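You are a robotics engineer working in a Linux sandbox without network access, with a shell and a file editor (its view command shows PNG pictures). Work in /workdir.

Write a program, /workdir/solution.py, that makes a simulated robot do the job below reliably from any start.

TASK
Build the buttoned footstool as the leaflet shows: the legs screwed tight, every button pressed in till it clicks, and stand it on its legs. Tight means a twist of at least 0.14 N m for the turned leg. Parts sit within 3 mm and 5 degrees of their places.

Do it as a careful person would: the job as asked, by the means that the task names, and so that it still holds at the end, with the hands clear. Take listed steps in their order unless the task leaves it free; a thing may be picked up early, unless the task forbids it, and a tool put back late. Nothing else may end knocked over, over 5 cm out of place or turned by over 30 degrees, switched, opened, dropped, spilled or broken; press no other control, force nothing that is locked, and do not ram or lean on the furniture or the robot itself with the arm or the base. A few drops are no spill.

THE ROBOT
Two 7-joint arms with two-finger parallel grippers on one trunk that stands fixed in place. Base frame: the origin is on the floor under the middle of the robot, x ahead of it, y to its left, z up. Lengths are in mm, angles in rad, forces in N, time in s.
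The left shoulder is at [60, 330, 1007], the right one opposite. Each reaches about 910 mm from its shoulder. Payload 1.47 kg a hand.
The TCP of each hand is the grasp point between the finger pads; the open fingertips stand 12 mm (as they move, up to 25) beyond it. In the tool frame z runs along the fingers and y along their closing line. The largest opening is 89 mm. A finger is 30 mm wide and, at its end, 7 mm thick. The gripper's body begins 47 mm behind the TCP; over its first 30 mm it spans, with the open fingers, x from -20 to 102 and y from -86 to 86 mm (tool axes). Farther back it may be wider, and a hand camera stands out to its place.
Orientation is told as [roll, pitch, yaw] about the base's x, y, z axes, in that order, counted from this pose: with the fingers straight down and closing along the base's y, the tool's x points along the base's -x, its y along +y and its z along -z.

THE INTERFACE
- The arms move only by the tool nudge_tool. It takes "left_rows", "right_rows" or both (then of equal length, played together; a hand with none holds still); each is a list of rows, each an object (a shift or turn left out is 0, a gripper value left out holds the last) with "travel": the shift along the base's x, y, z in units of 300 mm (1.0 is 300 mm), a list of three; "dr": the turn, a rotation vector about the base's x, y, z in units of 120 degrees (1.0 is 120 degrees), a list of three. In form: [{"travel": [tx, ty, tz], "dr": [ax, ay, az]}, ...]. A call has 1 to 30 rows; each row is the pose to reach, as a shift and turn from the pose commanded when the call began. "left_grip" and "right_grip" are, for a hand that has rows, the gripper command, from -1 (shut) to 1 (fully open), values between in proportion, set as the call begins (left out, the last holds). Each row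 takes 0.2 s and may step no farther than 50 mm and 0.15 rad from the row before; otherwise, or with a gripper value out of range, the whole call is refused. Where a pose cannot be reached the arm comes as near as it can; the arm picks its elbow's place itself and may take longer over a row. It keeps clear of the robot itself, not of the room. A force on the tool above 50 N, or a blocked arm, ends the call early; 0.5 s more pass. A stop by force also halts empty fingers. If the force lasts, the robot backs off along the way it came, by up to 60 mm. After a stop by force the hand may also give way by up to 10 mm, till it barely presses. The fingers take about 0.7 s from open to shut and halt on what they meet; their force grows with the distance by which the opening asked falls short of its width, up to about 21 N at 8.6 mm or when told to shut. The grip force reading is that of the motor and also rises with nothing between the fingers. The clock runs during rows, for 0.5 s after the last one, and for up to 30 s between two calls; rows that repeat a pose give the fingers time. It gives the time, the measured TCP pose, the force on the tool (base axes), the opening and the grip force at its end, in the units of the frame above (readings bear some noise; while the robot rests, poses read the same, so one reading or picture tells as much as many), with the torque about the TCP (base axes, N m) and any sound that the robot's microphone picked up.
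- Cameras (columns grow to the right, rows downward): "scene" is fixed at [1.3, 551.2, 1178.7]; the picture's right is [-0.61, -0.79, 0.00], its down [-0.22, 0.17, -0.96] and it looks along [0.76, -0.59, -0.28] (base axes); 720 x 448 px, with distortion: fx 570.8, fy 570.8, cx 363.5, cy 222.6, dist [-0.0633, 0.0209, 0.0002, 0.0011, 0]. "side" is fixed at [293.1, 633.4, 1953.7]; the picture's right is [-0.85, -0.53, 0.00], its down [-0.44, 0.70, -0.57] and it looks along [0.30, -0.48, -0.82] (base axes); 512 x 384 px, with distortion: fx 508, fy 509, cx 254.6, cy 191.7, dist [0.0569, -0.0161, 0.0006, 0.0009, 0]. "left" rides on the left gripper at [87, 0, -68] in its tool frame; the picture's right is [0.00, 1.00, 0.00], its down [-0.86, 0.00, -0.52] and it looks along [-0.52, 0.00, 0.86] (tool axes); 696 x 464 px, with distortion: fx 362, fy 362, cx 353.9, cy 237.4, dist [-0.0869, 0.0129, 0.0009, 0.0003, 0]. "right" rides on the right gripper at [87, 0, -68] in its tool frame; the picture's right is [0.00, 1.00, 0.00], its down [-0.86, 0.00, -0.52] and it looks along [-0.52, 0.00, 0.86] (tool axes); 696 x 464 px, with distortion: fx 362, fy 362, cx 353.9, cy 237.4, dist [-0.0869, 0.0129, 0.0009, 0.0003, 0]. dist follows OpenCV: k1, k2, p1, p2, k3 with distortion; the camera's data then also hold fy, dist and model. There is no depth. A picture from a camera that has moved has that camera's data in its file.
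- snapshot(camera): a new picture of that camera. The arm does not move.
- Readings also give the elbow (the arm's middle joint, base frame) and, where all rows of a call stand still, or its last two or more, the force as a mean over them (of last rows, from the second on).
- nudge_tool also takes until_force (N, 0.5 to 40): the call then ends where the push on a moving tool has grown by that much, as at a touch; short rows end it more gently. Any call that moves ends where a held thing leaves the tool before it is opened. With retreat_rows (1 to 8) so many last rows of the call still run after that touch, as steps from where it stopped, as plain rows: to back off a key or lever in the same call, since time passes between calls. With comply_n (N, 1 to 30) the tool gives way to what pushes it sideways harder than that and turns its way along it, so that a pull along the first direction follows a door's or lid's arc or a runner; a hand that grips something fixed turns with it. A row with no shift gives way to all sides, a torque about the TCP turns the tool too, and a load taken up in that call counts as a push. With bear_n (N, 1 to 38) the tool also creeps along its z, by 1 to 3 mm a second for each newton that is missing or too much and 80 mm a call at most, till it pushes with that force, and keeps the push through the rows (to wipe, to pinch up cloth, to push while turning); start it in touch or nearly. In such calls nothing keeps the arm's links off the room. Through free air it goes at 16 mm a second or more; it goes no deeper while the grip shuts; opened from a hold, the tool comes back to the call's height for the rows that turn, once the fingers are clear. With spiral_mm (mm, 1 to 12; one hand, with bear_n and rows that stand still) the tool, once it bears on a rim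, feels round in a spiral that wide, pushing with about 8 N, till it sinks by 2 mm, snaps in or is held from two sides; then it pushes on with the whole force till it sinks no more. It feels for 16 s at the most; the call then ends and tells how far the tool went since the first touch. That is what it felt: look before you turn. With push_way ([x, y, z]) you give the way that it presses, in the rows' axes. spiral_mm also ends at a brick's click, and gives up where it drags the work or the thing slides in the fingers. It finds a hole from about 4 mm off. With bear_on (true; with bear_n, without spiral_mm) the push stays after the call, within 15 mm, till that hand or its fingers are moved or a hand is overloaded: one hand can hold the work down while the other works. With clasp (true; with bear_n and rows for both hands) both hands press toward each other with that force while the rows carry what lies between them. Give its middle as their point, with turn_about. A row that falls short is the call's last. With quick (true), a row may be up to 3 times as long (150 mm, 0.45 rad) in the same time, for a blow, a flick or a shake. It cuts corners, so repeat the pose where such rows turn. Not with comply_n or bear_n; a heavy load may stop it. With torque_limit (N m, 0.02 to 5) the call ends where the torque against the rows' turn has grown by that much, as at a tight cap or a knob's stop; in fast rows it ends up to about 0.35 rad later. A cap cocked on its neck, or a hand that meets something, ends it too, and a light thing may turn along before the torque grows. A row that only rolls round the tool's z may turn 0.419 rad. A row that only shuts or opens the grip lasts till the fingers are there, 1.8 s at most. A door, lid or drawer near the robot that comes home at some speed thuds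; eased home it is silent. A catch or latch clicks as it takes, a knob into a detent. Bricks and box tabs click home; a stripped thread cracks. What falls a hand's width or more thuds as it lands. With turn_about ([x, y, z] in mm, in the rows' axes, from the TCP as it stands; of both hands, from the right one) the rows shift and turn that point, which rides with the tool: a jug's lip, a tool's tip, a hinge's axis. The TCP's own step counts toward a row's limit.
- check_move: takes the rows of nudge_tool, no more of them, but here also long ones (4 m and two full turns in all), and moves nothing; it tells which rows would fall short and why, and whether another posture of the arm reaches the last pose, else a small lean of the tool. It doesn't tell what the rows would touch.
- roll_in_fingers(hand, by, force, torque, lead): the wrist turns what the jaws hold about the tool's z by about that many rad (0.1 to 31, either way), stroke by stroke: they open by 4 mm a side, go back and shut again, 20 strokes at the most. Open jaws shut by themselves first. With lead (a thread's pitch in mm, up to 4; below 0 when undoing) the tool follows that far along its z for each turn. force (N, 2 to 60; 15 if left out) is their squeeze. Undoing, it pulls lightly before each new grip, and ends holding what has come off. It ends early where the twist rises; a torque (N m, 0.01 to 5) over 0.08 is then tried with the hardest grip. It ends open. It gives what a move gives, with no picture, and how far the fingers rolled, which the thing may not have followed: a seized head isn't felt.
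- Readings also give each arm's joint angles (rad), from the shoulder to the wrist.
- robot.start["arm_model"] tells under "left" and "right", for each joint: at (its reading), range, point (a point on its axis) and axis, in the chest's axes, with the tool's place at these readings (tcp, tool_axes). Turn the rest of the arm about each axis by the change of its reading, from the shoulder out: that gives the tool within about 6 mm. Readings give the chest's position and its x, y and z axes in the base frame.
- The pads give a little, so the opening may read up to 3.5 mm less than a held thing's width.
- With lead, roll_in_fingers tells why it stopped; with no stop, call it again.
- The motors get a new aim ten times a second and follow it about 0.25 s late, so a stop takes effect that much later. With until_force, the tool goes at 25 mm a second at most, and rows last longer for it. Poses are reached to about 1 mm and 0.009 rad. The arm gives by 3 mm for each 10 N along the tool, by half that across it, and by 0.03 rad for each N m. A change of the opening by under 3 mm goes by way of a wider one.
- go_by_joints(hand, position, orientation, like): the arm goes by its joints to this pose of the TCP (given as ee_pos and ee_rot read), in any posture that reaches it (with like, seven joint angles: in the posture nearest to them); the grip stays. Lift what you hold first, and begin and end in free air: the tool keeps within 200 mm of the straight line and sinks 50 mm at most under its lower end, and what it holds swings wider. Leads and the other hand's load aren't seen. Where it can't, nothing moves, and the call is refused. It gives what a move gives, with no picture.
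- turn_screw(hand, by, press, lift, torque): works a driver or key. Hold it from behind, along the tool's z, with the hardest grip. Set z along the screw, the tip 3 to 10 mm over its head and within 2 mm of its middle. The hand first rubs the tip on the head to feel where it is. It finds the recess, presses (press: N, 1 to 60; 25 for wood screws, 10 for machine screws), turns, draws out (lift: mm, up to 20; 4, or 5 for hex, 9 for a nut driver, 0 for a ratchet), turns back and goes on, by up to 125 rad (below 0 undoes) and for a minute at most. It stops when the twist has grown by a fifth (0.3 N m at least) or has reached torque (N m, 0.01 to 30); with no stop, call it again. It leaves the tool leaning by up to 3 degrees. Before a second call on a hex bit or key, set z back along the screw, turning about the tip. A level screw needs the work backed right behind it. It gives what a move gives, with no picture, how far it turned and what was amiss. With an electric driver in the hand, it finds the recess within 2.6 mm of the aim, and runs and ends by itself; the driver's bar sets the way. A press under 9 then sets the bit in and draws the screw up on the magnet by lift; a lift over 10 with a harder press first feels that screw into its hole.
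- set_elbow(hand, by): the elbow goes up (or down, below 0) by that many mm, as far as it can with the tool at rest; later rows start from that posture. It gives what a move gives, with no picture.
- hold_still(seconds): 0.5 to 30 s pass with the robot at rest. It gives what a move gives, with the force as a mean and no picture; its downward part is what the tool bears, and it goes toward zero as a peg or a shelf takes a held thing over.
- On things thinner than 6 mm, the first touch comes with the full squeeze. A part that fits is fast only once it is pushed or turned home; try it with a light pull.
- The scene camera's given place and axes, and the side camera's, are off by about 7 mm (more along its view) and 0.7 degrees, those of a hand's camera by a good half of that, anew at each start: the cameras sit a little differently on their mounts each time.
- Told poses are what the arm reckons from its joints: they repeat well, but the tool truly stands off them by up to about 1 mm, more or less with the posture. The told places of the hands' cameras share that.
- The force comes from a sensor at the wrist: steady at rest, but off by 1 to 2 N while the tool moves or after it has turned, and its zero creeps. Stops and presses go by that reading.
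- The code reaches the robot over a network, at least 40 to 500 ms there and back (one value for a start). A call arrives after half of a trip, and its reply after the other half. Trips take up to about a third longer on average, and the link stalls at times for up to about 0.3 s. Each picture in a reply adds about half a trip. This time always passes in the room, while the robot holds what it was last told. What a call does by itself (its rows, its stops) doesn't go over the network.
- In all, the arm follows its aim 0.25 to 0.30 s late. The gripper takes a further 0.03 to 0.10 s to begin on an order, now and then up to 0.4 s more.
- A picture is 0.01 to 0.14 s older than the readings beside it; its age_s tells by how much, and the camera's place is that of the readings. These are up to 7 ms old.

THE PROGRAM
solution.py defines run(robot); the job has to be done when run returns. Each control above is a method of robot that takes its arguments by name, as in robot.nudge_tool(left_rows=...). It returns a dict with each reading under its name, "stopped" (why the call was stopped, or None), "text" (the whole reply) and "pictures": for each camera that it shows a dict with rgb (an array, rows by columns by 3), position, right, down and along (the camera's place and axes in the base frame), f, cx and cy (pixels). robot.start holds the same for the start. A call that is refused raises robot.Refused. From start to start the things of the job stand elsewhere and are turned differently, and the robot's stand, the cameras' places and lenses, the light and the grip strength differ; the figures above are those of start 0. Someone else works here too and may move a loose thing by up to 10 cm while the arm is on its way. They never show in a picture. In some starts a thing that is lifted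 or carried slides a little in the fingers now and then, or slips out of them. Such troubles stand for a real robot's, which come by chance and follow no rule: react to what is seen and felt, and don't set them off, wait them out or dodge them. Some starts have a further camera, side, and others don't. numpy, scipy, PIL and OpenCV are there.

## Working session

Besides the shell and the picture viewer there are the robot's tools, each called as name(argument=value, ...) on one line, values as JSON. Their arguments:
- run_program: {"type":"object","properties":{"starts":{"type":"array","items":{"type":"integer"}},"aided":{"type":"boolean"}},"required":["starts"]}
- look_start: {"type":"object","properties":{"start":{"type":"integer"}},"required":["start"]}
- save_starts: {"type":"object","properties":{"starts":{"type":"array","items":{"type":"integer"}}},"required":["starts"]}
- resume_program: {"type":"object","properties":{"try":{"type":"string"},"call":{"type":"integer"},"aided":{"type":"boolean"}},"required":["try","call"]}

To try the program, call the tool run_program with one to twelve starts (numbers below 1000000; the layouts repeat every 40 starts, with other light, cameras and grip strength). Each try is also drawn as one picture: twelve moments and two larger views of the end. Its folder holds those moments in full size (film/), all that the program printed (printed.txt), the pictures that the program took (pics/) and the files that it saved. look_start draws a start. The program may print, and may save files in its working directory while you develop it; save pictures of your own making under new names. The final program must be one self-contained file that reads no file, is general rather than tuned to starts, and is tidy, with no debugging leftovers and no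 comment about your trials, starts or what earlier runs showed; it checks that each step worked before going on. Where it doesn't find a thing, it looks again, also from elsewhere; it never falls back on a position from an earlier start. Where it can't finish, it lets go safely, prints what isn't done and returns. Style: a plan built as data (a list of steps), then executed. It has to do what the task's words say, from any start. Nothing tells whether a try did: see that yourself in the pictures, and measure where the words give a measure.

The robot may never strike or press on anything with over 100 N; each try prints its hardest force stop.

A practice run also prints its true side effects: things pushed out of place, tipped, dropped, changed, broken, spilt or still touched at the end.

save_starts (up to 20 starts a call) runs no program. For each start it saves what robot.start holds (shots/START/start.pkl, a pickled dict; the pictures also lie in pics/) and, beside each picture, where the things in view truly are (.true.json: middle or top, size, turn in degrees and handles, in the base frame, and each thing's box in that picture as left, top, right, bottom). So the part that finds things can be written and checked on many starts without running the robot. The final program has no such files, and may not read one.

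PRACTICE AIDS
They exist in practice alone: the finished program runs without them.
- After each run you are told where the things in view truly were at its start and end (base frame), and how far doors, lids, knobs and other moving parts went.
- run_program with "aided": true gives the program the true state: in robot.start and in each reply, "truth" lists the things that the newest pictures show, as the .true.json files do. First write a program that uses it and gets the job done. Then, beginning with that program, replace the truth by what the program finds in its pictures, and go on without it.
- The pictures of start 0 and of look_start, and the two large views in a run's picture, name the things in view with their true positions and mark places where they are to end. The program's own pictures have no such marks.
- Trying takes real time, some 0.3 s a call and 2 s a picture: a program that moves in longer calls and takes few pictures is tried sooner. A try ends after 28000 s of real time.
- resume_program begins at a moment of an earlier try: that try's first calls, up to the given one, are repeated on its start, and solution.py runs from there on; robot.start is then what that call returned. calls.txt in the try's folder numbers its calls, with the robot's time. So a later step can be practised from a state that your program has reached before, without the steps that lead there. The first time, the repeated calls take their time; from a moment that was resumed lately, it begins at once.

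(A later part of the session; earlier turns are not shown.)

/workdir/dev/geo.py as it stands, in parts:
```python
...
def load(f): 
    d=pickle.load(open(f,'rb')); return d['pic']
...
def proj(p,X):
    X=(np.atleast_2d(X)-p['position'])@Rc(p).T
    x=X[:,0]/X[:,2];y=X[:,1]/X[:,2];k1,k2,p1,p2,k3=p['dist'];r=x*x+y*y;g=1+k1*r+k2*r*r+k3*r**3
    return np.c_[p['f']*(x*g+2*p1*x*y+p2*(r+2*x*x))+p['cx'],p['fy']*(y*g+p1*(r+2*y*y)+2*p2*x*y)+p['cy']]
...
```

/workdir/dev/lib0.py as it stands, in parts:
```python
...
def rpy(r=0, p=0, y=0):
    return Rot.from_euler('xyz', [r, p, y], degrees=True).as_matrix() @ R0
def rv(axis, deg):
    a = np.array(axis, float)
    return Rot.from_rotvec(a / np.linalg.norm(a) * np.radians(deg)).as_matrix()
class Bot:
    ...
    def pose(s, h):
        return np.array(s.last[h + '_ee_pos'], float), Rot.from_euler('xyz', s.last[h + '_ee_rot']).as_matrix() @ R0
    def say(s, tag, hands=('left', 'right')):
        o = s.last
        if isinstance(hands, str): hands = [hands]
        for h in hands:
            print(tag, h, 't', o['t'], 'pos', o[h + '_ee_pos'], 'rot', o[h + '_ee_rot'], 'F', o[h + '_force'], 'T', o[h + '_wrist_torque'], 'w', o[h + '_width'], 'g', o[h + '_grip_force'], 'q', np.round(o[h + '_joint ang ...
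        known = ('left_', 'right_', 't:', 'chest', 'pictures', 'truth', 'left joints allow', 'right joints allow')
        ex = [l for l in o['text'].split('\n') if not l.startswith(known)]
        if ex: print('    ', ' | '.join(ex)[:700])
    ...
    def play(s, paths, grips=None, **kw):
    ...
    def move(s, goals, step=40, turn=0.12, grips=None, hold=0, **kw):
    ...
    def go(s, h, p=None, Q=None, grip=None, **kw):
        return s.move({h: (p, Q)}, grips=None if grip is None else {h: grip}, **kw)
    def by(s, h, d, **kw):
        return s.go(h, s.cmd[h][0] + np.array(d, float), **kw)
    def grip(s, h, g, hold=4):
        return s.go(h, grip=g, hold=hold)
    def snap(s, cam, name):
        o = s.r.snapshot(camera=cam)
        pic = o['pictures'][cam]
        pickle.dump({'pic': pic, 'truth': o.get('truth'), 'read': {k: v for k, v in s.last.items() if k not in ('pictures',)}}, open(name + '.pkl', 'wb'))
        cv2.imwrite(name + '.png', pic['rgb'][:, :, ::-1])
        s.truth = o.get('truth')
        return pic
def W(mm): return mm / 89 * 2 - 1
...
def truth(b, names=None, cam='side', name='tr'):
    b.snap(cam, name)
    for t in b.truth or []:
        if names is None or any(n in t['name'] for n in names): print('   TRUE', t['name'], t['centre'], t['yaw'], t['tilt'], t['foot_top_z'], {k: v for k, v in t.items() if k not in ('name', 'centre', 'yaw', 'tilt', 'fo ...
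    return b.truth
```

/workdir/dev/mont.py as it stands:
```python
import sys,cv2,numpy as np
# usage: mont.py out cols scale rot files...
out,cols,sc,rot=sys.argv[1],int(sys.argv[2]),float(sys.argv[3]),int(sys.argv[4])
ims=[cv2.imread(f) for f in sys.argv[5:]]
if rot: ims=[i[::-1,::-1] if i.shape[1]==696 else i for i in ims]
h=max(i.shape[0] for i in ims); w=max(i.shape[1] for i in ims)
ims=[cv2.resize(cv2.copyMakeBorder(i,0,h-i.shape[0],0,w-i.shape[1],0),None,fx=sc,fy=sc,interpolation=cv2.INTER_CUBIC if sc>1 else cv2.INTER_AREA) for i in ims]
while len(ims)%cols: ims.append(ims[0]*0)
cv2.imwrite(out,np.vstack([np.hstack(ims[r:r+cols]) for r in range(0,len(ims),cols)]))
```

run_program(starts=[0], aided=true)

```text
start 0: the program ran to its end; ended at 71 s after 26 calls; force stops 0; side effects: none; picture: runs/004_start0/film.png
truly, at the start (base frame, mm): footstool frame middle [742.0, 25.0, 789.0], turned -91.0 degrees; stool pad middle [755.0, 285.0, 799.0], turned -1.0 degrees; turned leg middle [658.0, -259.0, 824.0], turned -91.0 degrees; turned leg middle [659.0, -184.0, 824.0], turned -91.0 degrees; turned leg middle [743.0, -260.0, 824.0], turned -91.0 degrees; turned leg middle [744.0, -185.0, 824.0], turned -91.0 degrees; covered button middle [582.0, 194.0, 794.0], turned -91.0 degrees; covered button middle [581.0, 138.0, 794.0], turned -91.0 degrees; covered button middle [581.0, 82.0, 794.0], turned -91.0 degrees; covered button middle [580.0, 26.0, 794.0], turned -91.0 degrees; covered button middle [579.0, -30.0, 794.0], turned -91.0 degrees; covered button middle [578.0, -86.0, 794.0], turned -91.0 degrees; covered button middle [578.0, -142.0, 794.0], turned -91.0 degrees
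truly, at the end (base frame, mm): footstool frame middle [742.0, 25.0, 789.0], turned -91.0 degrees; stool pad middle [755.0, 285.0, 799.0], turned -1.0 degrees; turned leg middle [658.0, -259.0, 824.0], turned -91.0 degrees; turned leg middle [599.0, -109.0, 814.0], turned -66.0 degrees; turned leg middle [743.0, -260.0, 824.0], turned -91.0 degrees; turned leg middle [744.0, -185.0, 824.0], turned -91.0 degrees; covered button middle [582.0, 194.0, 794.0], turned -91.0 degrees; covered button middle [581.0, 138.0, 794.0], turned -91.0 degrees; covered button middle [581.0, 82.0, 794.0], turned -91.0 degrees; covered button middle [580.0, 26.0, 794.0], turned -91.0 degrees; covered button middle [579.0, -30.0, 794.0], turned -91.0 degrees; covered button middle [578.0, -84.0, 794.0], turned -88.0 degrees; covered button middle [578.0, -142.0, 794.0], turned -91.0 degrees; grey job board middle [722.0, 25.0, 779.0], turned -91.0 degrees; leaflet middle [1056.0, 151.0, 893.0], turned -80.0 degrees
 0.4]
roll right t 62.4 pos [677.7, -80.7, 901.4] rot [0.004, -0.005, -2.618] F [0.1, 0.5, -0.2] T [-0.06, -0.01, 0.0] w 0.0 g 16.9 q [0.5, 0.8, -0.2, 1.1, 0.1, 1.3, -0.2] the grip shut on nothing
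     fingers rolled: 4.189 | strokes: 2 | stopped: the grip shut on nothing
   TRUE footstool frame [742.0, 25.0, 789.0] -91.0 180 [769.0, 809.0] 
   TRUE turned leg [658.0, -259.0, 824.0] -91.0 180 [772.0, 877.0] 
   TRUE turned leg [599.0, -109.0, 814.0] -66.0 92 [791.0, 837.0] 
   TRUE turned leg [743.0, -260.0, 824.0] -91.0 180 [772.0, 877.0] 
   TRUE turned leg [744.0, -185.0, 824.0] -91.0 180 [772.0, 877.0] 
roll right t 65.0 pos [677.7, -80.7, 901.4] rot [0.004, -0.005, -2.618] F [0.0, 0.7, 0.0] T [-0.1, -0.01, 0.0] w 0.0 g 17.3 q [0.5, 0.8, -0.2, 1.1, 0.1, 1.3, -0.2] the jaws are shut, and hold nothing
     fingers rolled: 0.0 | strokes: 0 | stopped: the jaws are shut, and hold nothing
   TRUE footstool frame [742.0, 25.0, 789.0] -91.0 180 [769.0, 809.0] 
   TRUE turned leg [658.0, -259.0, 824.0] -91.0 180 [772.0, 877.0] 
   TRUE turned leg [599.0, -109.0, 814.0] -66.0 92 [791.0, 837.0] 
   TRUE turned leg [743.0, -260.0, 824.0] -91.0 180 [772.0, 877.0] 
   TRUE turned leg [744.0, -185.0, 824.0] -91.0 180 [772.0, 877.0] 
roll right t 67.7 pos [677.7, -80.7, 901.4] rot [0.004, -0.005, -2.618] F [-0.1, 0.4, -0.1] T [-0.05, -0.03, 0.0] w 0.0 g 17.2 q [0.5, 0.8, -0.2, 1.1, 0.1, 1.3, -0.2] the jaws are shut, and hold nothing
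     fingers rolled: 0.0 | strokes: 0 | stopped: the jaws are shut, and hold nothing
   TRUE footstool frame [742.0, 25.0, 789.0] -91.0 180 [769.0, 809.0] 
   TRUE turned leg [658.0, -259.0, 824.0] -91.0 180 [772.0, 877.0] 
   TRUE turned leg [599.0, -109.0, 814.0] -66.0 92 [791.0, 837.0] 
   TRUE turned leg [743.0, -260.0, 824.0] -91.0 180 [772.0, 877.0] 
   TRUE turned leg [744.0, -185.0, 824.0] -91.0 180 [772.0, 877.0] 
roll right t 70.3 pos [677.7, -80.7, 901.4] rot [0.004, -0.005, -2.618] F [0.0, 0.5, 0.0] T [-0.06, -0.02, 0.0] w 0.0 g 17.2 q [0.5, 0.8, -0.2, 1.1, 0.1, 1.3, -0.2] the jaws are shut, and hold nothing
     fingers rolled: 0.0 | strokes: 0 | stopped: the jaws are shut, and hold nothing
   TRUE footstool frame [742.0, 25.0, 789.0] -91.0 180 [769.0, 809.0] 
   TRUE turned leg [658.0, -259.0, 824.0] -91.0 180 [772.0, 877.0] 
   TRUE turned leg [599.0, -109.0, 814.0] -66.0 92 [791.0, 837.0] 
   TRUE turned leg [743.0, -260.0, 824.0] -91.0 180 [772.0, 877.0] 
   TRUE turned leg [744.0, -185.0, 824.0] -91.0 180 [772.0, 877.0]
```

```bash
cd /workdir; R=$(ls -d runs/* | tail -1); cat $R/printed.txt | grep -v 'leg \[\(658\|74\)'; python3 dev/mont.py my/a.png 3 1 1 $R/a?.png $R/b1.png
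```

```text
above right t 4.3 pos [658.9, -184.4, 930.6] rot [0.003, -0.002, -1.569] F [-0.6, 1.0, 0.5] T [-0.14, -0.12, 0.01] w 50.0 g 0.1 q [0.4, 0.5, -0.2, 1.4, 0.1, 1.2, -1.4] 
down right t 6.0 pos [658.6, -184.3, 867.0] rot [0.003, -0.002, -1.569] F [-0.7, 1.0, 0.5] T [-0.15, -0.16, 0.01] w 50.0 g 0.1 q [0.4, 0.6, -0.2, 1.5, 0.1, 1.0, -1.4] 
grip right t 9.1 pos [658.8, -184.1, 867.7] rot [0.003, -0.002, -1.569] F [-0.9, 0.9, 2.5] T [-0.15, -0.07, 0.02] w 26.0 g 20.7 q [0.4, 0.6, -0.2, 1.5, 0.1, 1.0, -1.4] 
lift right t 12.2 pos [658.7, -184.1, 922.2] rot [0.005, -0.002, -1.569] F [-0.3, 1.1, 0.1] T [-0.16, -0.09, 0.01] w 26.0 g 21.1 q [0.4, 0.5, -0.2, 1.4, 0.1, 1.2, -1.4] 
over right t 14.8 pos [678.0, -77.9, 922.4] rot [0.002, -0.002, -1.57] F [-0.6, 0.9, 0.1] T [-0.12, -0.14, 0.01] w 26.0 g 20.8 q [0.5, 0.8, -0.2, 1.1, 0.1, 1.3, -1.2] 
over right t 18.4 pos [678.1, -77.9, 910.2] rot [0.002, -0.002, -1.57] F [-0.5, 0.9, 0.4] T [-0.13, -0.11, 0.01] w 26.0 g 20.7 q [0.5, 0.8, -0.2, 1.1, 0.1, 1.3, -1.2] 
   TRUE footstool frame [742.0, 25.0, 789.0] -91.0 180 [769.0, 809.0] 
   TRUE turned leg [678.0, -78.0, 867.0] -91.0 180 [814.0, 919.0] 
touch right t 21.0 pos [678.0, -78.2, 904.7] rot [0.002, -0.002, -1.57] F [0.0, 0.4, -0.3] T [-0.03, -0.06, 0.0] w 26.0 g 21.1 q [0.5, 0.8, -0.2, 1.1, 0.1, 1.3, -1.2] stopped in row 6 (right hand): the force on the tool changed by as much as was asked; the commanded pose now lies on the row's line, as far along as the tool got
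     stopped in row 6 (right hand): the force on the tool changed by as much as was asked; the commanded pose now lies on the row's line, as far along as the tool got
   TRUE footstool frame [742.0, 25.0, 789.0] -91.0 180 [769.0, 809.0] 
   TRUE turned leg [678.0, -78.0, 861.0] -91.0 180 [809.0, 914.0] 
spiral right t 39.1 pos [677.8, -78.9, 904.8] rot [0.005, 0.005, -1.562] F [0.4, 1.2, 4.1] T [0.07, -0.02, 0.0] w 26.0 g 20.9 q [0.5, 0.8, -0.1, 1.1, 0.1, 1.3, -1.2] 
     the right tool went since the first touch: [-0.3, -0.7, 0.4]
roll right t 62.4 pos [677.7, -80.7, 901.4] rot [0.004, -0.005, -2.618] F [0.1, 0.5, -0.2] T [-0.06, -0.01, 0.0] w 0.0 g 16.9 q [0.5, 0.8, -0.2, 1.1, 0.1, 1.3, -0.2] the grip shut on nothing
     fingers rolled: 4.189 | strokes: 2 | stopped: the grip shut on nothing
   TRUE footstool frame [742.0, 25.0, 789.0] -91.0 180 [769.0, 809.0] 
   TRUE turned leg [599.0, -109.0, 814.0] -66.0 92 [791.0, 837.0] 
roll right t 65.0 pos [677.7, -80.7, 901.4] rot [0.004, -0.005, -2.618] F [0.0, 0.7, 0.0] T [-0.1, -0.01, 0.0] w 0.0 g 17.3 q [0.5, 0.8, -0.2, 1.1, 0.1, 1.3, -0.2] the jaws are shut, and hold nothing
     fingers rolled: 0.0 | strokes: 0 | stopped: the jaws are shut, and hold nothing
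   TRUE footstool frame [742.0, 25.0, 789.0] -91.0 180 [769.0, 809.0] 
   TRUE turned leg [599.0, -109.0, 814.0] -66.0 92 [791.0, 837.0] 
roll right t 67.7 pos [677.7, -80.7, 901.4] rot [0.004, -0.005, -2.618] F [-0.1, 0.4, -0.1] T [-0.05, -0.03, 0.0] w 0.0 g 17.2 q [0.5, 0.8, -0.2, 1.1, 0.1, 1.3, -0.2] the jaws are shut, and hold nothing
     fingers rolled: 0.0 | strokes: 0 | stopped: the jaws are shut, and hold nothing
   TRUE footstool frame [742.0, 25.0, 789.0] -91.0 180 [769.0, 809.0] 
   TRUE turned leg [599.0, -109.0, 814.0] -66.0 92 [791.0, 837.0] 
roll right t 70.3 pos [677.7, -80.7, 901.4] rot [0.004, -0.005, -2.618] F [0.0, 0.5, 0.0] T [-0.06, -0.02, 0.0] w 0.0 g 17.2 q [0.5, 0.8, -0.2, 1.1, 0.1, 1.3, -0.2] the jaws are shut, and hold nothing
     fingers rolled: 0.0 | strokes: 0 | stopped: the jaws are shut, and hold nothing
   TRUE footstool frame [742.0, 25.0, 789.0] -91.0 180 [769.0, 809.0] 
   TRUE turned leg [599.0, -109.0, 814.0] -66.0 92 [791.0, 837.0] 
```

View /workdir/my/a.png

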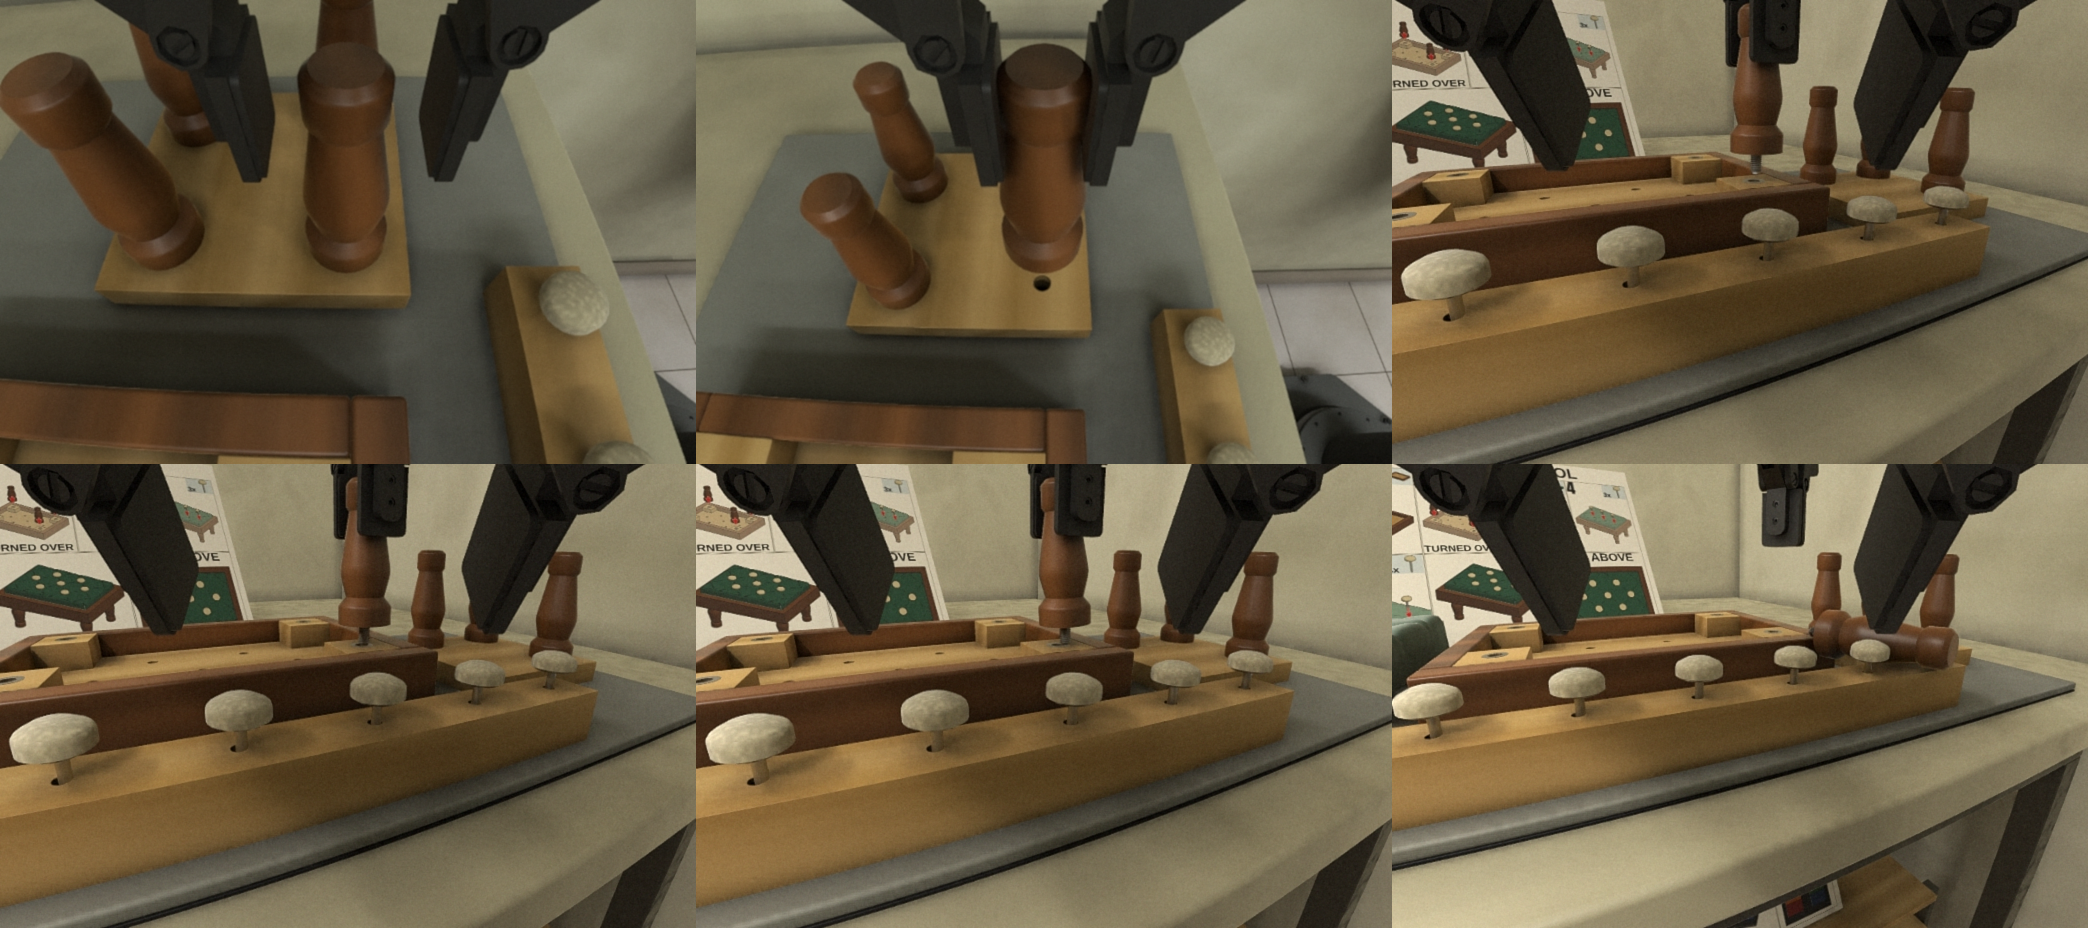

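```bash
cd /workdir; python3 - <<'EOF'
import sys; sys.path.insert(0,'dev')
from geo import *
ims=[]
for n in ['a2','a3','a4','b1']:
    p=load(f'runs/004_start0/{n}.pkl'); u,v=proj(p,[678,-78,815])[0].astype(int)
    ims.append(cv2.resize(p['rgb'][v-40:v+40,u-40:u+40][::-1,::-1,::-1],None,fx=4,fy=4,interpolation=cv2.INTER_CUBIC))
cv2.imwrite('my/b.png',np.hstack(ims))
EOF
```

```text
(no output)
```

View /workdir/my/b.png

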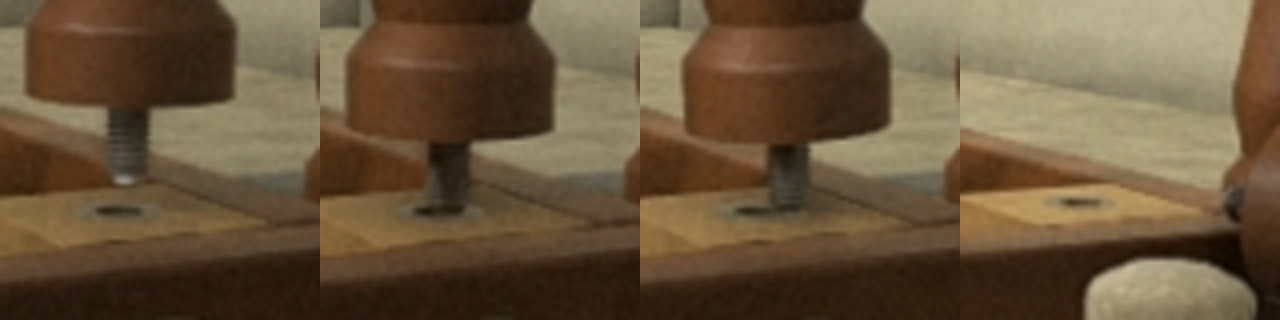

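```bash
cd /workdir; cat runs/004_start0/calls.txt | head -14 | tr '\n' ';'; cat > dev/e3.py <<'EOF'
def leg(b, name):
    b.snap(L, name)
    for t in b.truth:
        if 'frame' in t['name'] or ('leg' in t['name'] and t['centre'][1] > -150): print('   TRUE', t['name'], t['centre'], t['yaw'], t['tilt'], t['foot_top_z'], list(t.keys())[6:])
def run(robot):
    b = Bot(robot)
    b.by(R, [0.5, 1.4, 0]); b.say('over', R)
    b.by(R, [0, 0, -20], step=2, until_force=4); b.say('touch', R)
    leg(b, 'a3')
    b.go(R, hold=4, bear_n=4); b.say('bear', R)
    leg(b, 'a4')
    b.go(L, [520, 40, 860], rpy(0, -40, -25))
    for a in (-120, -150, -180, -240):
        b.go(R, None, rpy(0, 0, a), turn=0.15, bear_n=4); b.say('turn', R)
        leg(b, 'c%d' % a)
    for i in range(3):
        b.last = robot.roll_in_fingers(hand=R, by=6.3 if i == 0 else 31, force=20, torque=0.25, lead=1.25); b.cmd[R] = b.pose(R); b.say('roll', R)
        leg(b, 'b%d' % i)
        if b.last['stopped']: break
EOF
cat dev/lib0.py dev/e3.py > solution.py
```

```text
1 4.3 s nudge_tool;2 6.0 s nudge_tool;3 6.2 s snapshot;4 9.1 s nudge_tool;5 10.7 s nudge_tool;6 12.2 s nudge_tool;7 12.5 s snapshot;8 14.8 s nudge_tool;9 17.3 s nudge_tool;10 18.4 s nudge_tool;11 18.6 s snapshot;12 19.0 s snapshot;13 21.0 s nudge_tool;14 21.2 s snapshot;
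```

resume_program(try="runs/004_start0", call=10, aided=true)

```text
start 0: the program ran to its end; ended at 134 s after 18 calls; force stops 0; side effects: none; picture: runs/005_start0/film.png
truly, at the start (base frame, mm): footstool frame middle [742.0, 25.0, 789.0], turned -91.0 degrees; stool pad middle [755.0, 285.0, 799.0], turned -1.0 degrees; turned leg middle [658.0, -259.0, 824.0], turned -91.0 degrees; turned leg middle [659.0, -184.0, 824.0], turned -91.0 degrees; turned leg middle [743.0, -260.0, 824.0], turned -91.0 degrees; turned leg middle [744.0, -185.0, 824.0], turned -91.0 degrees; covered button middle [582.0, 194.0, 794.0], turned -91.0 degrees; covered button middle [581.0, 138.0, 794.0], turned -91.0 degrees; covered button middle [581.0, 82.0, 794.0], turned -91.0 degrees; covered button middle [580.0, 26.0, 794.0], turned -91.0 degrees; covered button middle [579.0, -30.0, 794.0], turned -91.0 degrees; covered button middle [578.0, -86.0, 794.0], turned -91.0 degrees; covered button middle [578.0, -142.0, 794.0], turned -91.0 degrees
truly, at the end (base frame, mm): footstool frame middle [740.0, 24.0, 789.0], turned -92.0 degrees; stool pad middle [755.0, 285.0, 799.0], turned -1.0 degrees; turned leg middle [658.0, -259.0, 824.0], turned -91.0 degrees; turned leg middle [676.0, -76.0, 847.0], turned -92.0 degrees; turned leg middle [743.0, -260.0, 824.0], turned -91.0 degrees; turned leg middle [744.0, -185.0, 824.0], turned -91.0 degrees; covered button middle [582.0, 194.0, 794.0], turned -91.0 degrees; covered button middle [581.0, 138.0, 794.0], turned -91.0 degrees; covered button middle [581.0, 82.0, 794.0], turned -91.0 degrees; covered button middle [580.0, 26.0, 794.0], turned -91.0 degrees; covered button middle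 [579.0, -30.0, 794.0], turned -91.0 degrees; covered button middle [579.0, -86.0, 794.0], turned -91.0 degrees; covered button middle [578.0, -142.0, 794.0], turned -91.0 degrees; grey job board middle [722.0, 25.0, 779.0], turned -91.0 degrees; leaflet middle [1056.0, 151.0, 893.0], turned -80.0 degrees
e tool got
   TRUE footstool frame [742.0, 25.0, 789.0] -91.0 180 [769.0, 809.0] []
   TRUE turned leg [678.0, -76.0, 852.0] -91.0 180 [799.0, 904.0] []
bear right t 24.4 pos [678.1, -76.5, 894.9] rot [0.0, -0.002, -1.571] F [-1.7, -0.5, 4.1] T [-0.04, 0.08, 0.0] w 26.0 g 20.2 q [0.5, 0.8, -0.2, 1.1, 0.1, 1.2, -1.2] 
   TRUE footstool frame [742.0, 25.0, 789.0] -91.0 180 [769.0, 809.0] []
   TRUE turned leg [678.0, -76.0, 852.0] -91.0 180 [799.0, 904.0] []
turn right t 27.5 pos [677.6, -76.3, 894.8] rot [0.0, 0.0, -2.094] F [-4.0, -0.6, 4.7] T [-0.08, 0.02, 0.03] w 26.0 g 20.6 q [0.5, 0.8, -0.2, 1.1, 0.2, 1.3, -0.7] 
   TRUE footstool frame [742.0, 25.0, 789.0] -91.0 180 [769.0, 809.0] []
   TRUE turned leg [679.0, -76.0, 851.0] -121.0 180 [799.0, 904.0] []
turn right t 29.4 pos [677.0, -75.6, 894.4] rot [-0.002, 0.0, -2.62] F [-3.2, 0.1, 3.3] T [-0.1, -0.01, 0.03] w 26.0 g 20.4 q [0.6, 0.8, -0.3, 1.1, 0.2, 1.3, -0.2] 
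   TRUE footstool frame [742.0, 25.0, 789.0] -91.0 180 [769.0, 809.0] []
   TRUE turned leg [679.0, -76.0, 851.0] -151.0 180 [799.0, 904.0] []
turn right t 31.3 pos [677.5, -75.1, 894.3] rot [-0.002, 0.0, -3.134] F [-3.0, 0.2, 3.7] T [-0.09, -0.07, 0.04] w 26.0 g 21.0 q [0.6, 0.8, -0.4, 1.1, 0.3, 1.3, 0.2] 
   TRUE footstool frame [742.0, 25.0, 789.0] -90.0 180 [769.0, 809.0] []
   TRUE turned leg [679.0, -77.0, 851.0] 180.0 180 [799.0, 904.0] []
turn right t 34.1 pos [678.7, -74.2, 894.3] rot [0.0, -0.002, 2.087] F [0.7, 2.9, 2.2] T [0.11, -0.17, 0.04] w 26.0 g 20.8 q [0.7, 0.9, -0.6, 1.1, 0.4, 1.3, 1.3] 
   TRUE footstool frame [742.0, 24.0, 789.0] -90.0 180 [769.0, 809.0] []
   TRUE turned leg [680.0, -77.0, 851.0] 119.0 180 [799.0, 904.0] []
roll right t 63.2 pos [677.0, -75.2, 892.8] rot [0.016, -0.005, 2.067] F [-0.1, 0.3, -0.1] T [-0.05, -0.02, 0.01] w 38.8 g 0.1 q [0.6, 0.8, -0.3, 1.1, 0.3, 1.3, 1.3] 
     fingers rolled: 6.301 | strokes: 4
   TRUE footstool frame [741.0, 24.0, 789.0] -91.0 180 [769.0, 809.0] []
   TRUE turned leg [677.0, -77.0, 850.0] 117.0 180 [797.0, 902.0] []
roll right t 133.4 pos [675.6, -74.5, 893.0] rot [-0.002, -0.009, 2.261] F [0.1, 0.2, 0.0] T [-0.02, 0.0, 0.01] w 39.2 g 0.1 q [0.5, 0.8, -0.1, 1.1, 0.1, 1.2, 1.2] the twist at the wrist rose to the torque asked for
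     fingers rolled: 15.952 | strokes: 8 | stopped: the twist at the wrist rose to the torque asked for
   TRUE footstool frame [740.0, 24.0, 789.0] -92.0 180 [769.0, 809.0] []
   TRUE turned leg [676.0, -76.0, 847.0] -92.0 180 [794.0, 899.0] []
```

```bash
cd /workdir; R=$(ls -d runs/* | tail -1); head -c 2200 $R/printed.txt
```

```text
over right t 19.4 pos [678.1, -76.0, 910.0] rot [0.002, -0.002, -1.569] F [-0.2, 0.8, 0.4] T [-0.08, -0.08, 0.0] w 26.0 g 21.1 q [0.5, 0.8, -0.2, 1.1, 0.1, 1.3, -1.2] 
touch right t 22.3 pos [678.1, -76.5, 894.9] rot [0.0, -0.002, -1.571] F [0.1, -0.2, 0.6] T [0.02, 0.03, 0.0] w 26.0 g 20.8 q [0.5, 0.8, -0.2, 1.1, 0.1, 1.2, -1.2] stopped in row 10 (right hand): the force on the tool changed by as much as was asked; the commanded pose now lies on the row's line, as far along as the tool got
     stopped in row 10 (right hand): the force on the tool changed by as much as was asked; the commanded pose now lies on the row's line, as far along as the tool got
   TRUE footstool frame [742.0, 25.0, 789.0] -91.0 180 [769.0, 809.0] []
   TRUE turned leg [678.0, -76.0, 852.0] -91.0 180 [799.0, 904.0] []
bear right t 24.4 pos [678.1, -76.5, 894.9] rot [0.0, -0.002, -1.571] F [-1.7, -0.5, 4.1] T [-0.04, 0.08, 0.0] w 26.0 g 20.2 q [0.5, 0.8, -0.2, 1.1, 0.1, 1.2, -1.2] 
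   TRUE footstool frame [742.0, 25.0, 789.0] -91.0 180 [769.0, 809.0] []
   TRUE turned leg [678.0, -76.0, 852.0] -91.0 180 [799.0, 904.0] []
turn right t 27.5 pos [677.6, -76.3, 894.8] rot [0.0, 0.0, -2.094] F [-4.0, -0.6, 4.7] T [-0.08, 0.02, 0.03] w 26.0 g 20.6 q [0.5, 0.8, -0.2, 1.1, 0.2, 1.3, -0.7] 
   TRUE footstool frame [742.0, 25.0, 789.0] -91.0 180 [769.0, 809.0] []
   TRUE turned leg [679.0, -76.0, 851.0] -121.0 180 [799.0, 904.0] []
turn right t 29.4 pos [677.0, -75.6, 894.4] rot [-0.002, 0.0, -2.62] F [-3.2, 0.1, 3.3] T [-0.1, -0.01, 0.03] w 26.0 g 20.4 q [0.6, 0.8, -0.3, 1.1, 0.2, 1.3, -0.2] 
   TRUE footstool frame [742.0, 25.0, 789.0] -91.0 180 [769.0, 809.0] []
   TRUE turned leg [679.0, -76.0, 851.0] -151.0 180 [799.0, 904.0] []
turn right t 31.3 pos [677.5, -75.1, 894.3] rot [-0.002, 0.0, -3.134] F [-3.0, 0.2, 3.7] T [-0.09, -0.07, 0.04] w 26.0 g 21.0 q [0.6, 0.8, -0.4, 1.1, 0.3, 1.3, 0.2] 
   TRUE footstool frame [742.0, 25.0, 789.0] -90.0 180 [769.0, 809.0] []
   TRUE turned leg [679.0, -77.0, 851.0] 180.0 180 [799.0, 904.0] []
turn right t 34.1 pos [678.7, -74.2, 894.3] rot [0.0, -0.002, 2.087] F [0.7, 2.9, 2.2] T [0.11, -0.17, 0.04] w 26.0 g 20.8 q [0.7, 0.9, -0.6, 1.1, 0.4, 1.3, 1.3] 
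 
```

```bash
cd /workdir; cat > dev/e4.py <<'EOF'
def run(robot):
    b = Bot(robot)
    b.move({R: ([520, -120, 950], rpy(0, 0, -90)), L: ([520, 90, 1060], rpy(0, -59, -90))})
    for w in (89, 52, 40, 0):
        b.grip(R, W(w), 2); b.snap(L, 'g%d' % w)
    b.go(R, None, rpy(0, 0, -180), grip=W(40)); b.snap(L, 'gs')
    b.say('x')
    Q = rpy(0, -15, -0.7)
    b.move({R: ([450, -250, 1000], rpy(0, 0, -90)), L: ([700, 156, 900], Q)}, grips={L: W(40)})
    b.go(L, [740, 156, 850], Q); b.say('above', L)
    b.go(L, [737.6, 156, 816], Q, step=15, hold=3); b.say('down', L)
    b.snap(L, 'p0')
    b.grip(L, -1); b.say('grip', L)
    for dz in (2, 3, 10):
        b.by(L, [0, 0, dz], step=5, hold=3); b.say('lift', L)
        truth(b, ['frame'], 'scene', 'l%d' % dz)
    b.by(L, [0, 0, -13], step=5)
    b.by(L, [30, -2, 0], step=10, hold=2); b.say('push', L)
    truth(b, ['frame'], 'side', 'r0')
    c = np.array([772, 23, 0.])
    for j in range(3):
        p0, Q0 = b.cmd[L]
        b.play({L: [(c + rv([0, 0, 1], a) @ (p0 - c), rv([0, 0, 1], a) @ Q0) for a in np.linspace(5, 30, 6)]}); b.say('turn', L)
        truth(b, ['frame', 'pad'], 'side', 'r%d' % (j + 1))
    b.grip(L, W(40)); b.by(L, [0, 0, 80])
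    truth(b, ['frame', 'pad'], 'side', 'r4')
EOF
cat dev/lib0.py dev/e4.py > solution.py
```

```text
(no output)
```

run_program(starts=[0], aided=true)

```text
start 0: the program ran to its end; ended at 45 s after 34 calls; force stops 0; side effects: none; picture: runs/006_start0/film.png
truly, at the start (base frame, mm): footstool frame middle [742.0, 25.0, 789.0], turned -91.0 degrees; stool pad middle [755.0, 285.0, 799.0], turned -1.0 degrees; turned leg middle [658.0, -259.0, 824.0], turned -91.0 degrees; turned leg middle [659.0, -184.0, 824.0], turned -91.0 degrees; turned leg middle [743.0, -260.0, 824.0], turned -91.0 degrees; turned leg middle [744.0, -185.0, 824.0], turned -91.0 degrees; covered button middle [582.0, 194.0, 794.0], turned -91.0 degrees; covered button middle [581.0, 138.0, 794.0], turned -91.0 degrees; covered button middle [581.0, 82.0, 794.0], turned -91.0 degrees; covered button middle [580.0, 26.0, 794.0], turned -91.0 degrees; covered button middle [579.0, -30.0, 794.0], turned -91.0 degrees; covered button middle [578.0, -86.0, 794.0], turned -91.0 degrees; covered button middle [578.0, -142.0, 794.0], turned -91.0 degrees
truly, at the end (base frame, mm): footstool frame middle [772.0, 24.0, 789.0], turned -11.0 degrees; stool pad middle [755.0, 285.0, 799.0], turned -1.0 degrees; turned leg middle [658.0, -259.0, 824.0], turned -91.0 degrees; turned leg middle [659.0, -184.0, 824.0], turned -91.0 degrees; turned leg middle [743.0, -260.0, 824.0], turned -91.0 degrees; turned leg middle [744.0, -185.0, 824.0], turned -91.0 degrees; covered button middle [582.0, 194.0, 794.0], turned -91.0 degrees; covered button middle [579.0, -30.0, 794.0], turned -91.0 degrees; covered button middle [578.0, -86.0, 794.0], turned -91.0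 degrees; covered button middle [578.0, -142.0, 794.0], turned -91.0 degrees; grey job board middle [722.0, 25.0, 779.0], turned -91.0 degrees; leaflet middle [1056.0, 151.0, 893.0], turned -80.0 degrees
 -2.3] 
down left t 22.7 pos [737.2, 156.3, 816.9] rot [-0.004, -0.258, -0.007] F [0.1, 0.2, 0.1] T [-0.03, 0.02, 0.01] w 40.5 g 0.1 q [2.7, -1.6, -1.5, 1.3, -1.8, 1.5, -2.3] 
grip left t 25.2 pos [737.2, 156.2, 816.9] rot [-0.003, -0.26, -0.01] F [-0.1, -0.4, -0.1] T [0.09, -0.03, -0.05] w 18.1 g 20.9 q [2.7, -1.5, -1.5, 1.3, -1.8, 1.5, -2.3] 
lift left t 26.8 pos [737.3, 156.2, 817.8] rot [0.0, -0.258, -0.011] F [-0.3, -0.3, -3.0] T [0.03, 0.12, -0.06] w 18.1 g 20.8 q [2.7, -1.5, -1.5, 1.3, -1.8, 1.5, -2.3] 
   TRUE footstool frame [742.0, 25.0, 790.0] -91.0 180 [769.0, 810.0] 
lift left t 28.7 pos [737.2, 156.3, 820.7] rot [0.003, -0.258, -0.012] F [-0.4, -0.6, -4.0] T [0.28, 0.08, -0.06] w 18.1 g 20.8 q [2.7, -1.5, -1.5, 1.3, -1.8, 1.5, -2.3] 
   TRUE footstool frame [742.0, 25.0, 791.0] -91.0 179 [769.0, 813.0] 
lift left t 30.8 pos [737.5, 156.0, 831.4] rot [0.003, -0.256, -0.011] F [0.1, 0.1, -4.9] T [0.51, 0.06, 0.02] w 18.8 g 20.8 q [2.7, -1.5, -1.5, 1.3, -1.7, 1.5, -2.3] 
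   TRUE footstool frame [743.0, 26.0, 796.0] -90.0 177 [769.0, 824.0] 
push left t 34.5 pos [766.4, 153.4, 818.9] rot [0.0, -0.26, -0.011] F [-1.0, -0.9, -3.2] T [0.0, 0.07, -0.16] w 18.1 g 20.7 q [2.8, -1.5, -1.5, 1.1, -1.7, 1.4, -2.4] 
   TRUE footstool frame [771.0, 23.0, 790.0] -91.0 180 [769.0, 810.0] 
turn left t 36.8 pos [701.7, 133.5, 818.8] rot [0.0, -0.265, 0.515] F [-0.4, -1.0, -3.6] T [0.03, -0.02, -0.12] w 18.1 g 20.9 q [2.7, -1.5, -1.5, 1.4, -1.8, 1.6, -1.7] 
   TRUE footstool frame [772.0, 23.0, 790.0] -61.0 180 [769.0, 810.0] 
   TRUE stool pad [755.0, 285.0, 799.0] -1.0 0 [781.0, 817.0] 
turn left t 39.1 pos [656.1, 84.4, 818.6] rot [0.002, -0.257, 1.032] F [-0.9, -0.1, -2.8] T [-0.04, -0.18, -0.09] w 18.1 g 20.8 q [2.9, -1.5, -1.5, 1.3, -1.7, 1.8, -1.1] 
   TRUE footstool frame [771.0, 22.0, 789.0] -31.0 180 [769.0, 810.0] 
   TRUE stool pad [755.0, 285.0, 799.0] -1.0 0 [781.0, 817.0] 
turn left t 41.3 pos [642.3, 42.4, 818.9] rot [0.003, -0.258, 1.386] F [-1.6, 0.0, -2.5] T [0.0, -0.1, 0.02] w 18.1 g 20.6 q [3.1, -1.5, -1.5, 1.1, -1.7, 1.8, -0.7] 
     left hand out of reach, approached as far as the arm can: row 5 (row 5: joint 1 at its end (1 is at the shoulder); short by 13.0 mm and 0.087 rad)
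   TRUE footstool frame [772.0, 24.0, 789.0] -11.0 180 [769.0, 810.0] 
   TRUE stool pad [755.0, 285.0, 799.0] -1.0 0 [781.0, 817.0] 
   TRUE footstool frame [772.0, 24.0, 789.0] -11.0 180 [769.0, 809.0] 
   TRUE stool pad [755.0, 285.0, 799.0] -1.0 0 [781.0, 817.0]
```

```bash
cd /workdir; R=$(ls -d runs/* | tail -1); head -c 1500 $R/printed.txt; python3 - <<EOF
import sys; sys.path.insert(0,'dev')
from geo import *
ims=[]
for n in ['g89','g52','g0','gs']:
    d=pickle.load(open('$R/'+n+'.pkl','rb')); p=d['pic']; t=np.array(d['read']['right_ee_pos'])
    s=2
    Z,X=np.meshgrid(np.arange(200,-40,-1/s),np.arange(-110,125,1/s),indexing='ij')
    uv=proj(p,np.c_[X.ravel()+t[0],np.full(X.size,t[1]),Z.ravel()+t[2]]).reshape(*X.shape,2).astype(np.float32)
    im=cv2.remap(np.ascontiguousarray(p['rgb'][:,:,::-1]),uv[...,0],uv[...,1],cv2.INTER_CUBIC)
    im=(255*(im/255.)**.6).astype(np.uint8)
    for z in range(-20,200,20):
        cv2.putText(im,str(z),(0,(200-z)*s+4),0,.35,(0,255,255))
        for x in range(-100,121,20): cv2.circle(im,((x+110)*s,(200-z)*s),1,(0,0,255) if x==0 or z==0 else (0,255,255),-1)
    ims.append(im)
cv2.imwrite('my/a.png',np.hstack(ims))
EOF
```

```text
x left t 15.6 pos [487.3, 97.2, 1062.5] rot [-0.209, -0.822, -1.092] F [0.1, 0.3, -0.4] T [-0.04, 0.07, -0.02] w 88.8 g 0.2 q [2.3, -2.0, -0.8, 2.2, -1.4, 1.6, -3.1] 
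x right t 15.6 pos [499.5, -137.2, 972.1] rot [0.0, 0.005, 3.14] F [-0.8, 1.6, 0.8] T [-0.22, -0.17, 0.01] w 40.0 g 0.1 q [0.4, 0.0, -0.0, 2.0, -0.0, 1.1, 0.4] 
above left t 20.7 pos [739.7, 155.4, 851.1] rot [-0.005, -0.257, -0.007] F [-0.2, 0.0, 0.1] T [-0.02, -0.03, 0.02] w 40.5 g 0.1 q [2.7, -1.5, -1.5, 1.3, -1.7, 1.5, -2.3] 
down left t 22.7 pos [737.2, 156.3, 816.9] rot [-0.004, -0.258, -0.007] F [0.1, 0.2, 0.1] T [-0.03, 0.02, 0.01] w 40.5 g 0.1 q [2.7, -1.6, -1.5, 1.3, -1.8, 1.5, -2.3] 
grip left t 25.2 pos [737.2, 156.2, 816.9] rot [-0.003, -0.26, -0.01] F [-0.1, -0.4, -0.1] T [0.09, -0.03, -0.05] w 18.1 g 20.9 q [2.7, -1.5, -1.5, 1.3, -1.8, 1.5, -2.3] 
lift left t 26.8 pos [737.3, 156.2, 817.8] rot [0.0, -0.258, -0.011] F [-0.3, -0.3, -3.0] T [0.03, 0.12, -0.06] w 18.1 g 20.8 q [2.7, -1.5, -1.5, 1.3, -1.8, 1.5, -2.3] 
   TRUE footstool frame [742.0, 25.0, 790.0] -91.0 180 [769.0, 810.0] 
lift left t 28.7 pos [737.2, 156.3, 820.7] rot [0.003, -0.258, -0.012] F [-0.4, -0.6, -4.0] T [0.28, 0.08, -0.06] w 18.1 g 20.8 q [2.7, -1.5, -1.5, 1.3, -1.8, 1.5, -2.3] 
   TRUE footstool frame [742.0, 25.0, 791.0] -91.0 179 [769.0, 813.0] 
lift left t 30.8 pos [737.5, 156.0, 831.4] rot [0.003, -0.256, -0.011] F [0.1, 0.1, -4.9] T [0.51, 0.06, 0.02] w 18.8 g 20.8 q [2.7, -1.5, -1.5, 1.3, -1.7, 1.5, -2.3] 
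   TRUE foot
```

View /workdir/my/a.png

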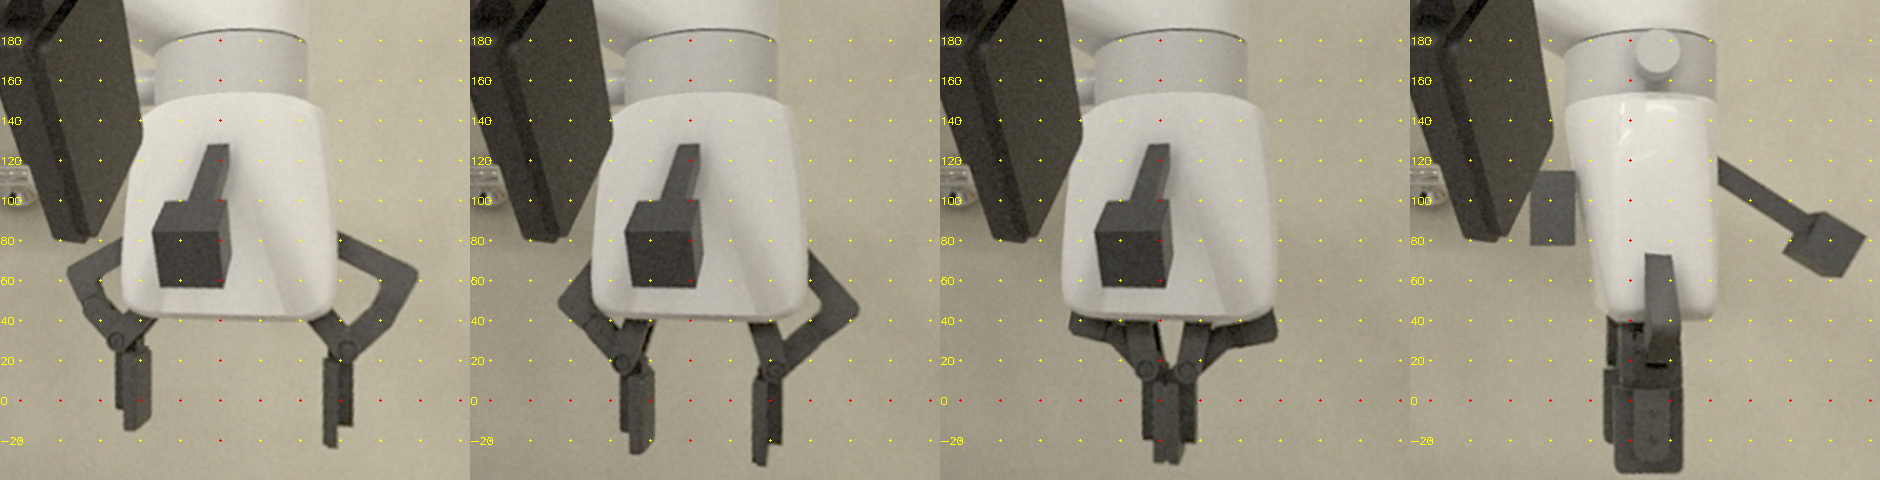

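```bash
cd /workdir
cat > dev/kin.py <<'EOF'
from scipy.optimize import least_squares
class Kin:
    def __init__(s, model, chest):
        s.at = np.array(model['at']); s.lo, s.hi = np.array(model['range']).T
        s.pts = np.array(model['point']) + chest; s.ax = np.array(model['axis'])
        s.tcp = np.array(model['tcp']) + chest; s.Q = np.array(model['tool_axes']).T
    def fk(s, q):
        Rs = Rot.from_rotvec(s.ax * (q - s.at)[:, None]).as_matrix()
        M = np.eye(3); t = np.zeros(3); P = []
        for Rj, c in zip(Rs, s.pts):
            P.append(M @ c + t)
            t = t + M @ (c - Rj @ c); M = M @ Rj
        return M @ s.tcp + t, M @ s.Q, np.array(P)
    def ik(s, p, Q, seeds=None):
        best = None
        for q0 in seeds or [[.4, .5, 0, 1.3, 0, 1.0, a] for a in (-2, 0, 2)]:
            def res(q):
                a, B, _ = s.fk(q)
                return np.r_[(a - p) / 100, Rot.from_matrix(B @ Q.T).as_rotvec() * 2, .02 * q[2], .01 * q[4]]
            lo = s.lo + .1; lo[3] = .42
            r = least_squares(res, np.clip(q0, lo + .01, s.hi - .11), bounds=(lo, s.hi - .1))
            if best is None or r.cost < best.cost: best = r
        return best.x, np.linalg.norm(best.fun[:6]) * 100
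EOF
cat > dev/e5.py <<'EOF'
def tool(lean, az, yaw):
    a = np.radians(az)
    return rv([np.sin(a), -np.cos(a), 0], lean) @ rpy(0, 0, yaw)
def run(robot):
    b = Bot(robot)
    K = {h: Kin(robot.start['arm_model'][h], np.array(robot.start['chest position'])) for h in (L, R)}
    pickle.dump(robot.start.get('truth'), open('truth.pkl', 'wb'))
    for h, s in ((R, -1), (L, 1)):
        V = [([600, 90, 970], tool(0, 0, 15 * s)), ([650, 0, 960], tool(12, -30 * s, 90 * s)), ([640, 10, 950], tool(31, 0, 180 * s)), ([630, 240, 970], tool(31, 0, 180 * s)),
             ([700, 160, 950], tool(15, -20 * s, 270 * s)), ([500, 90, 920], tool(31, 0, 180 * s))]
        if h == R: b.go(L, [400, 330, 1000], rpy(0, 0, 30))
        for i, (p, Q) in enumerate(V):
            b.go(h, [p[0], p[1] * s, p[2]], Q, step=50, turn=.145, hold=1); b.say('v', h)
            b.snap(h, f'{h}{i}')
        b.go(h, [420, 300 * s, 1000], rpy(0, 0, 150 * s), step=50, turn=.145)
EOF
cat dev/lib0.py dev/kin.py dev/e5.py > solution.py
```

```text
(no output)
```

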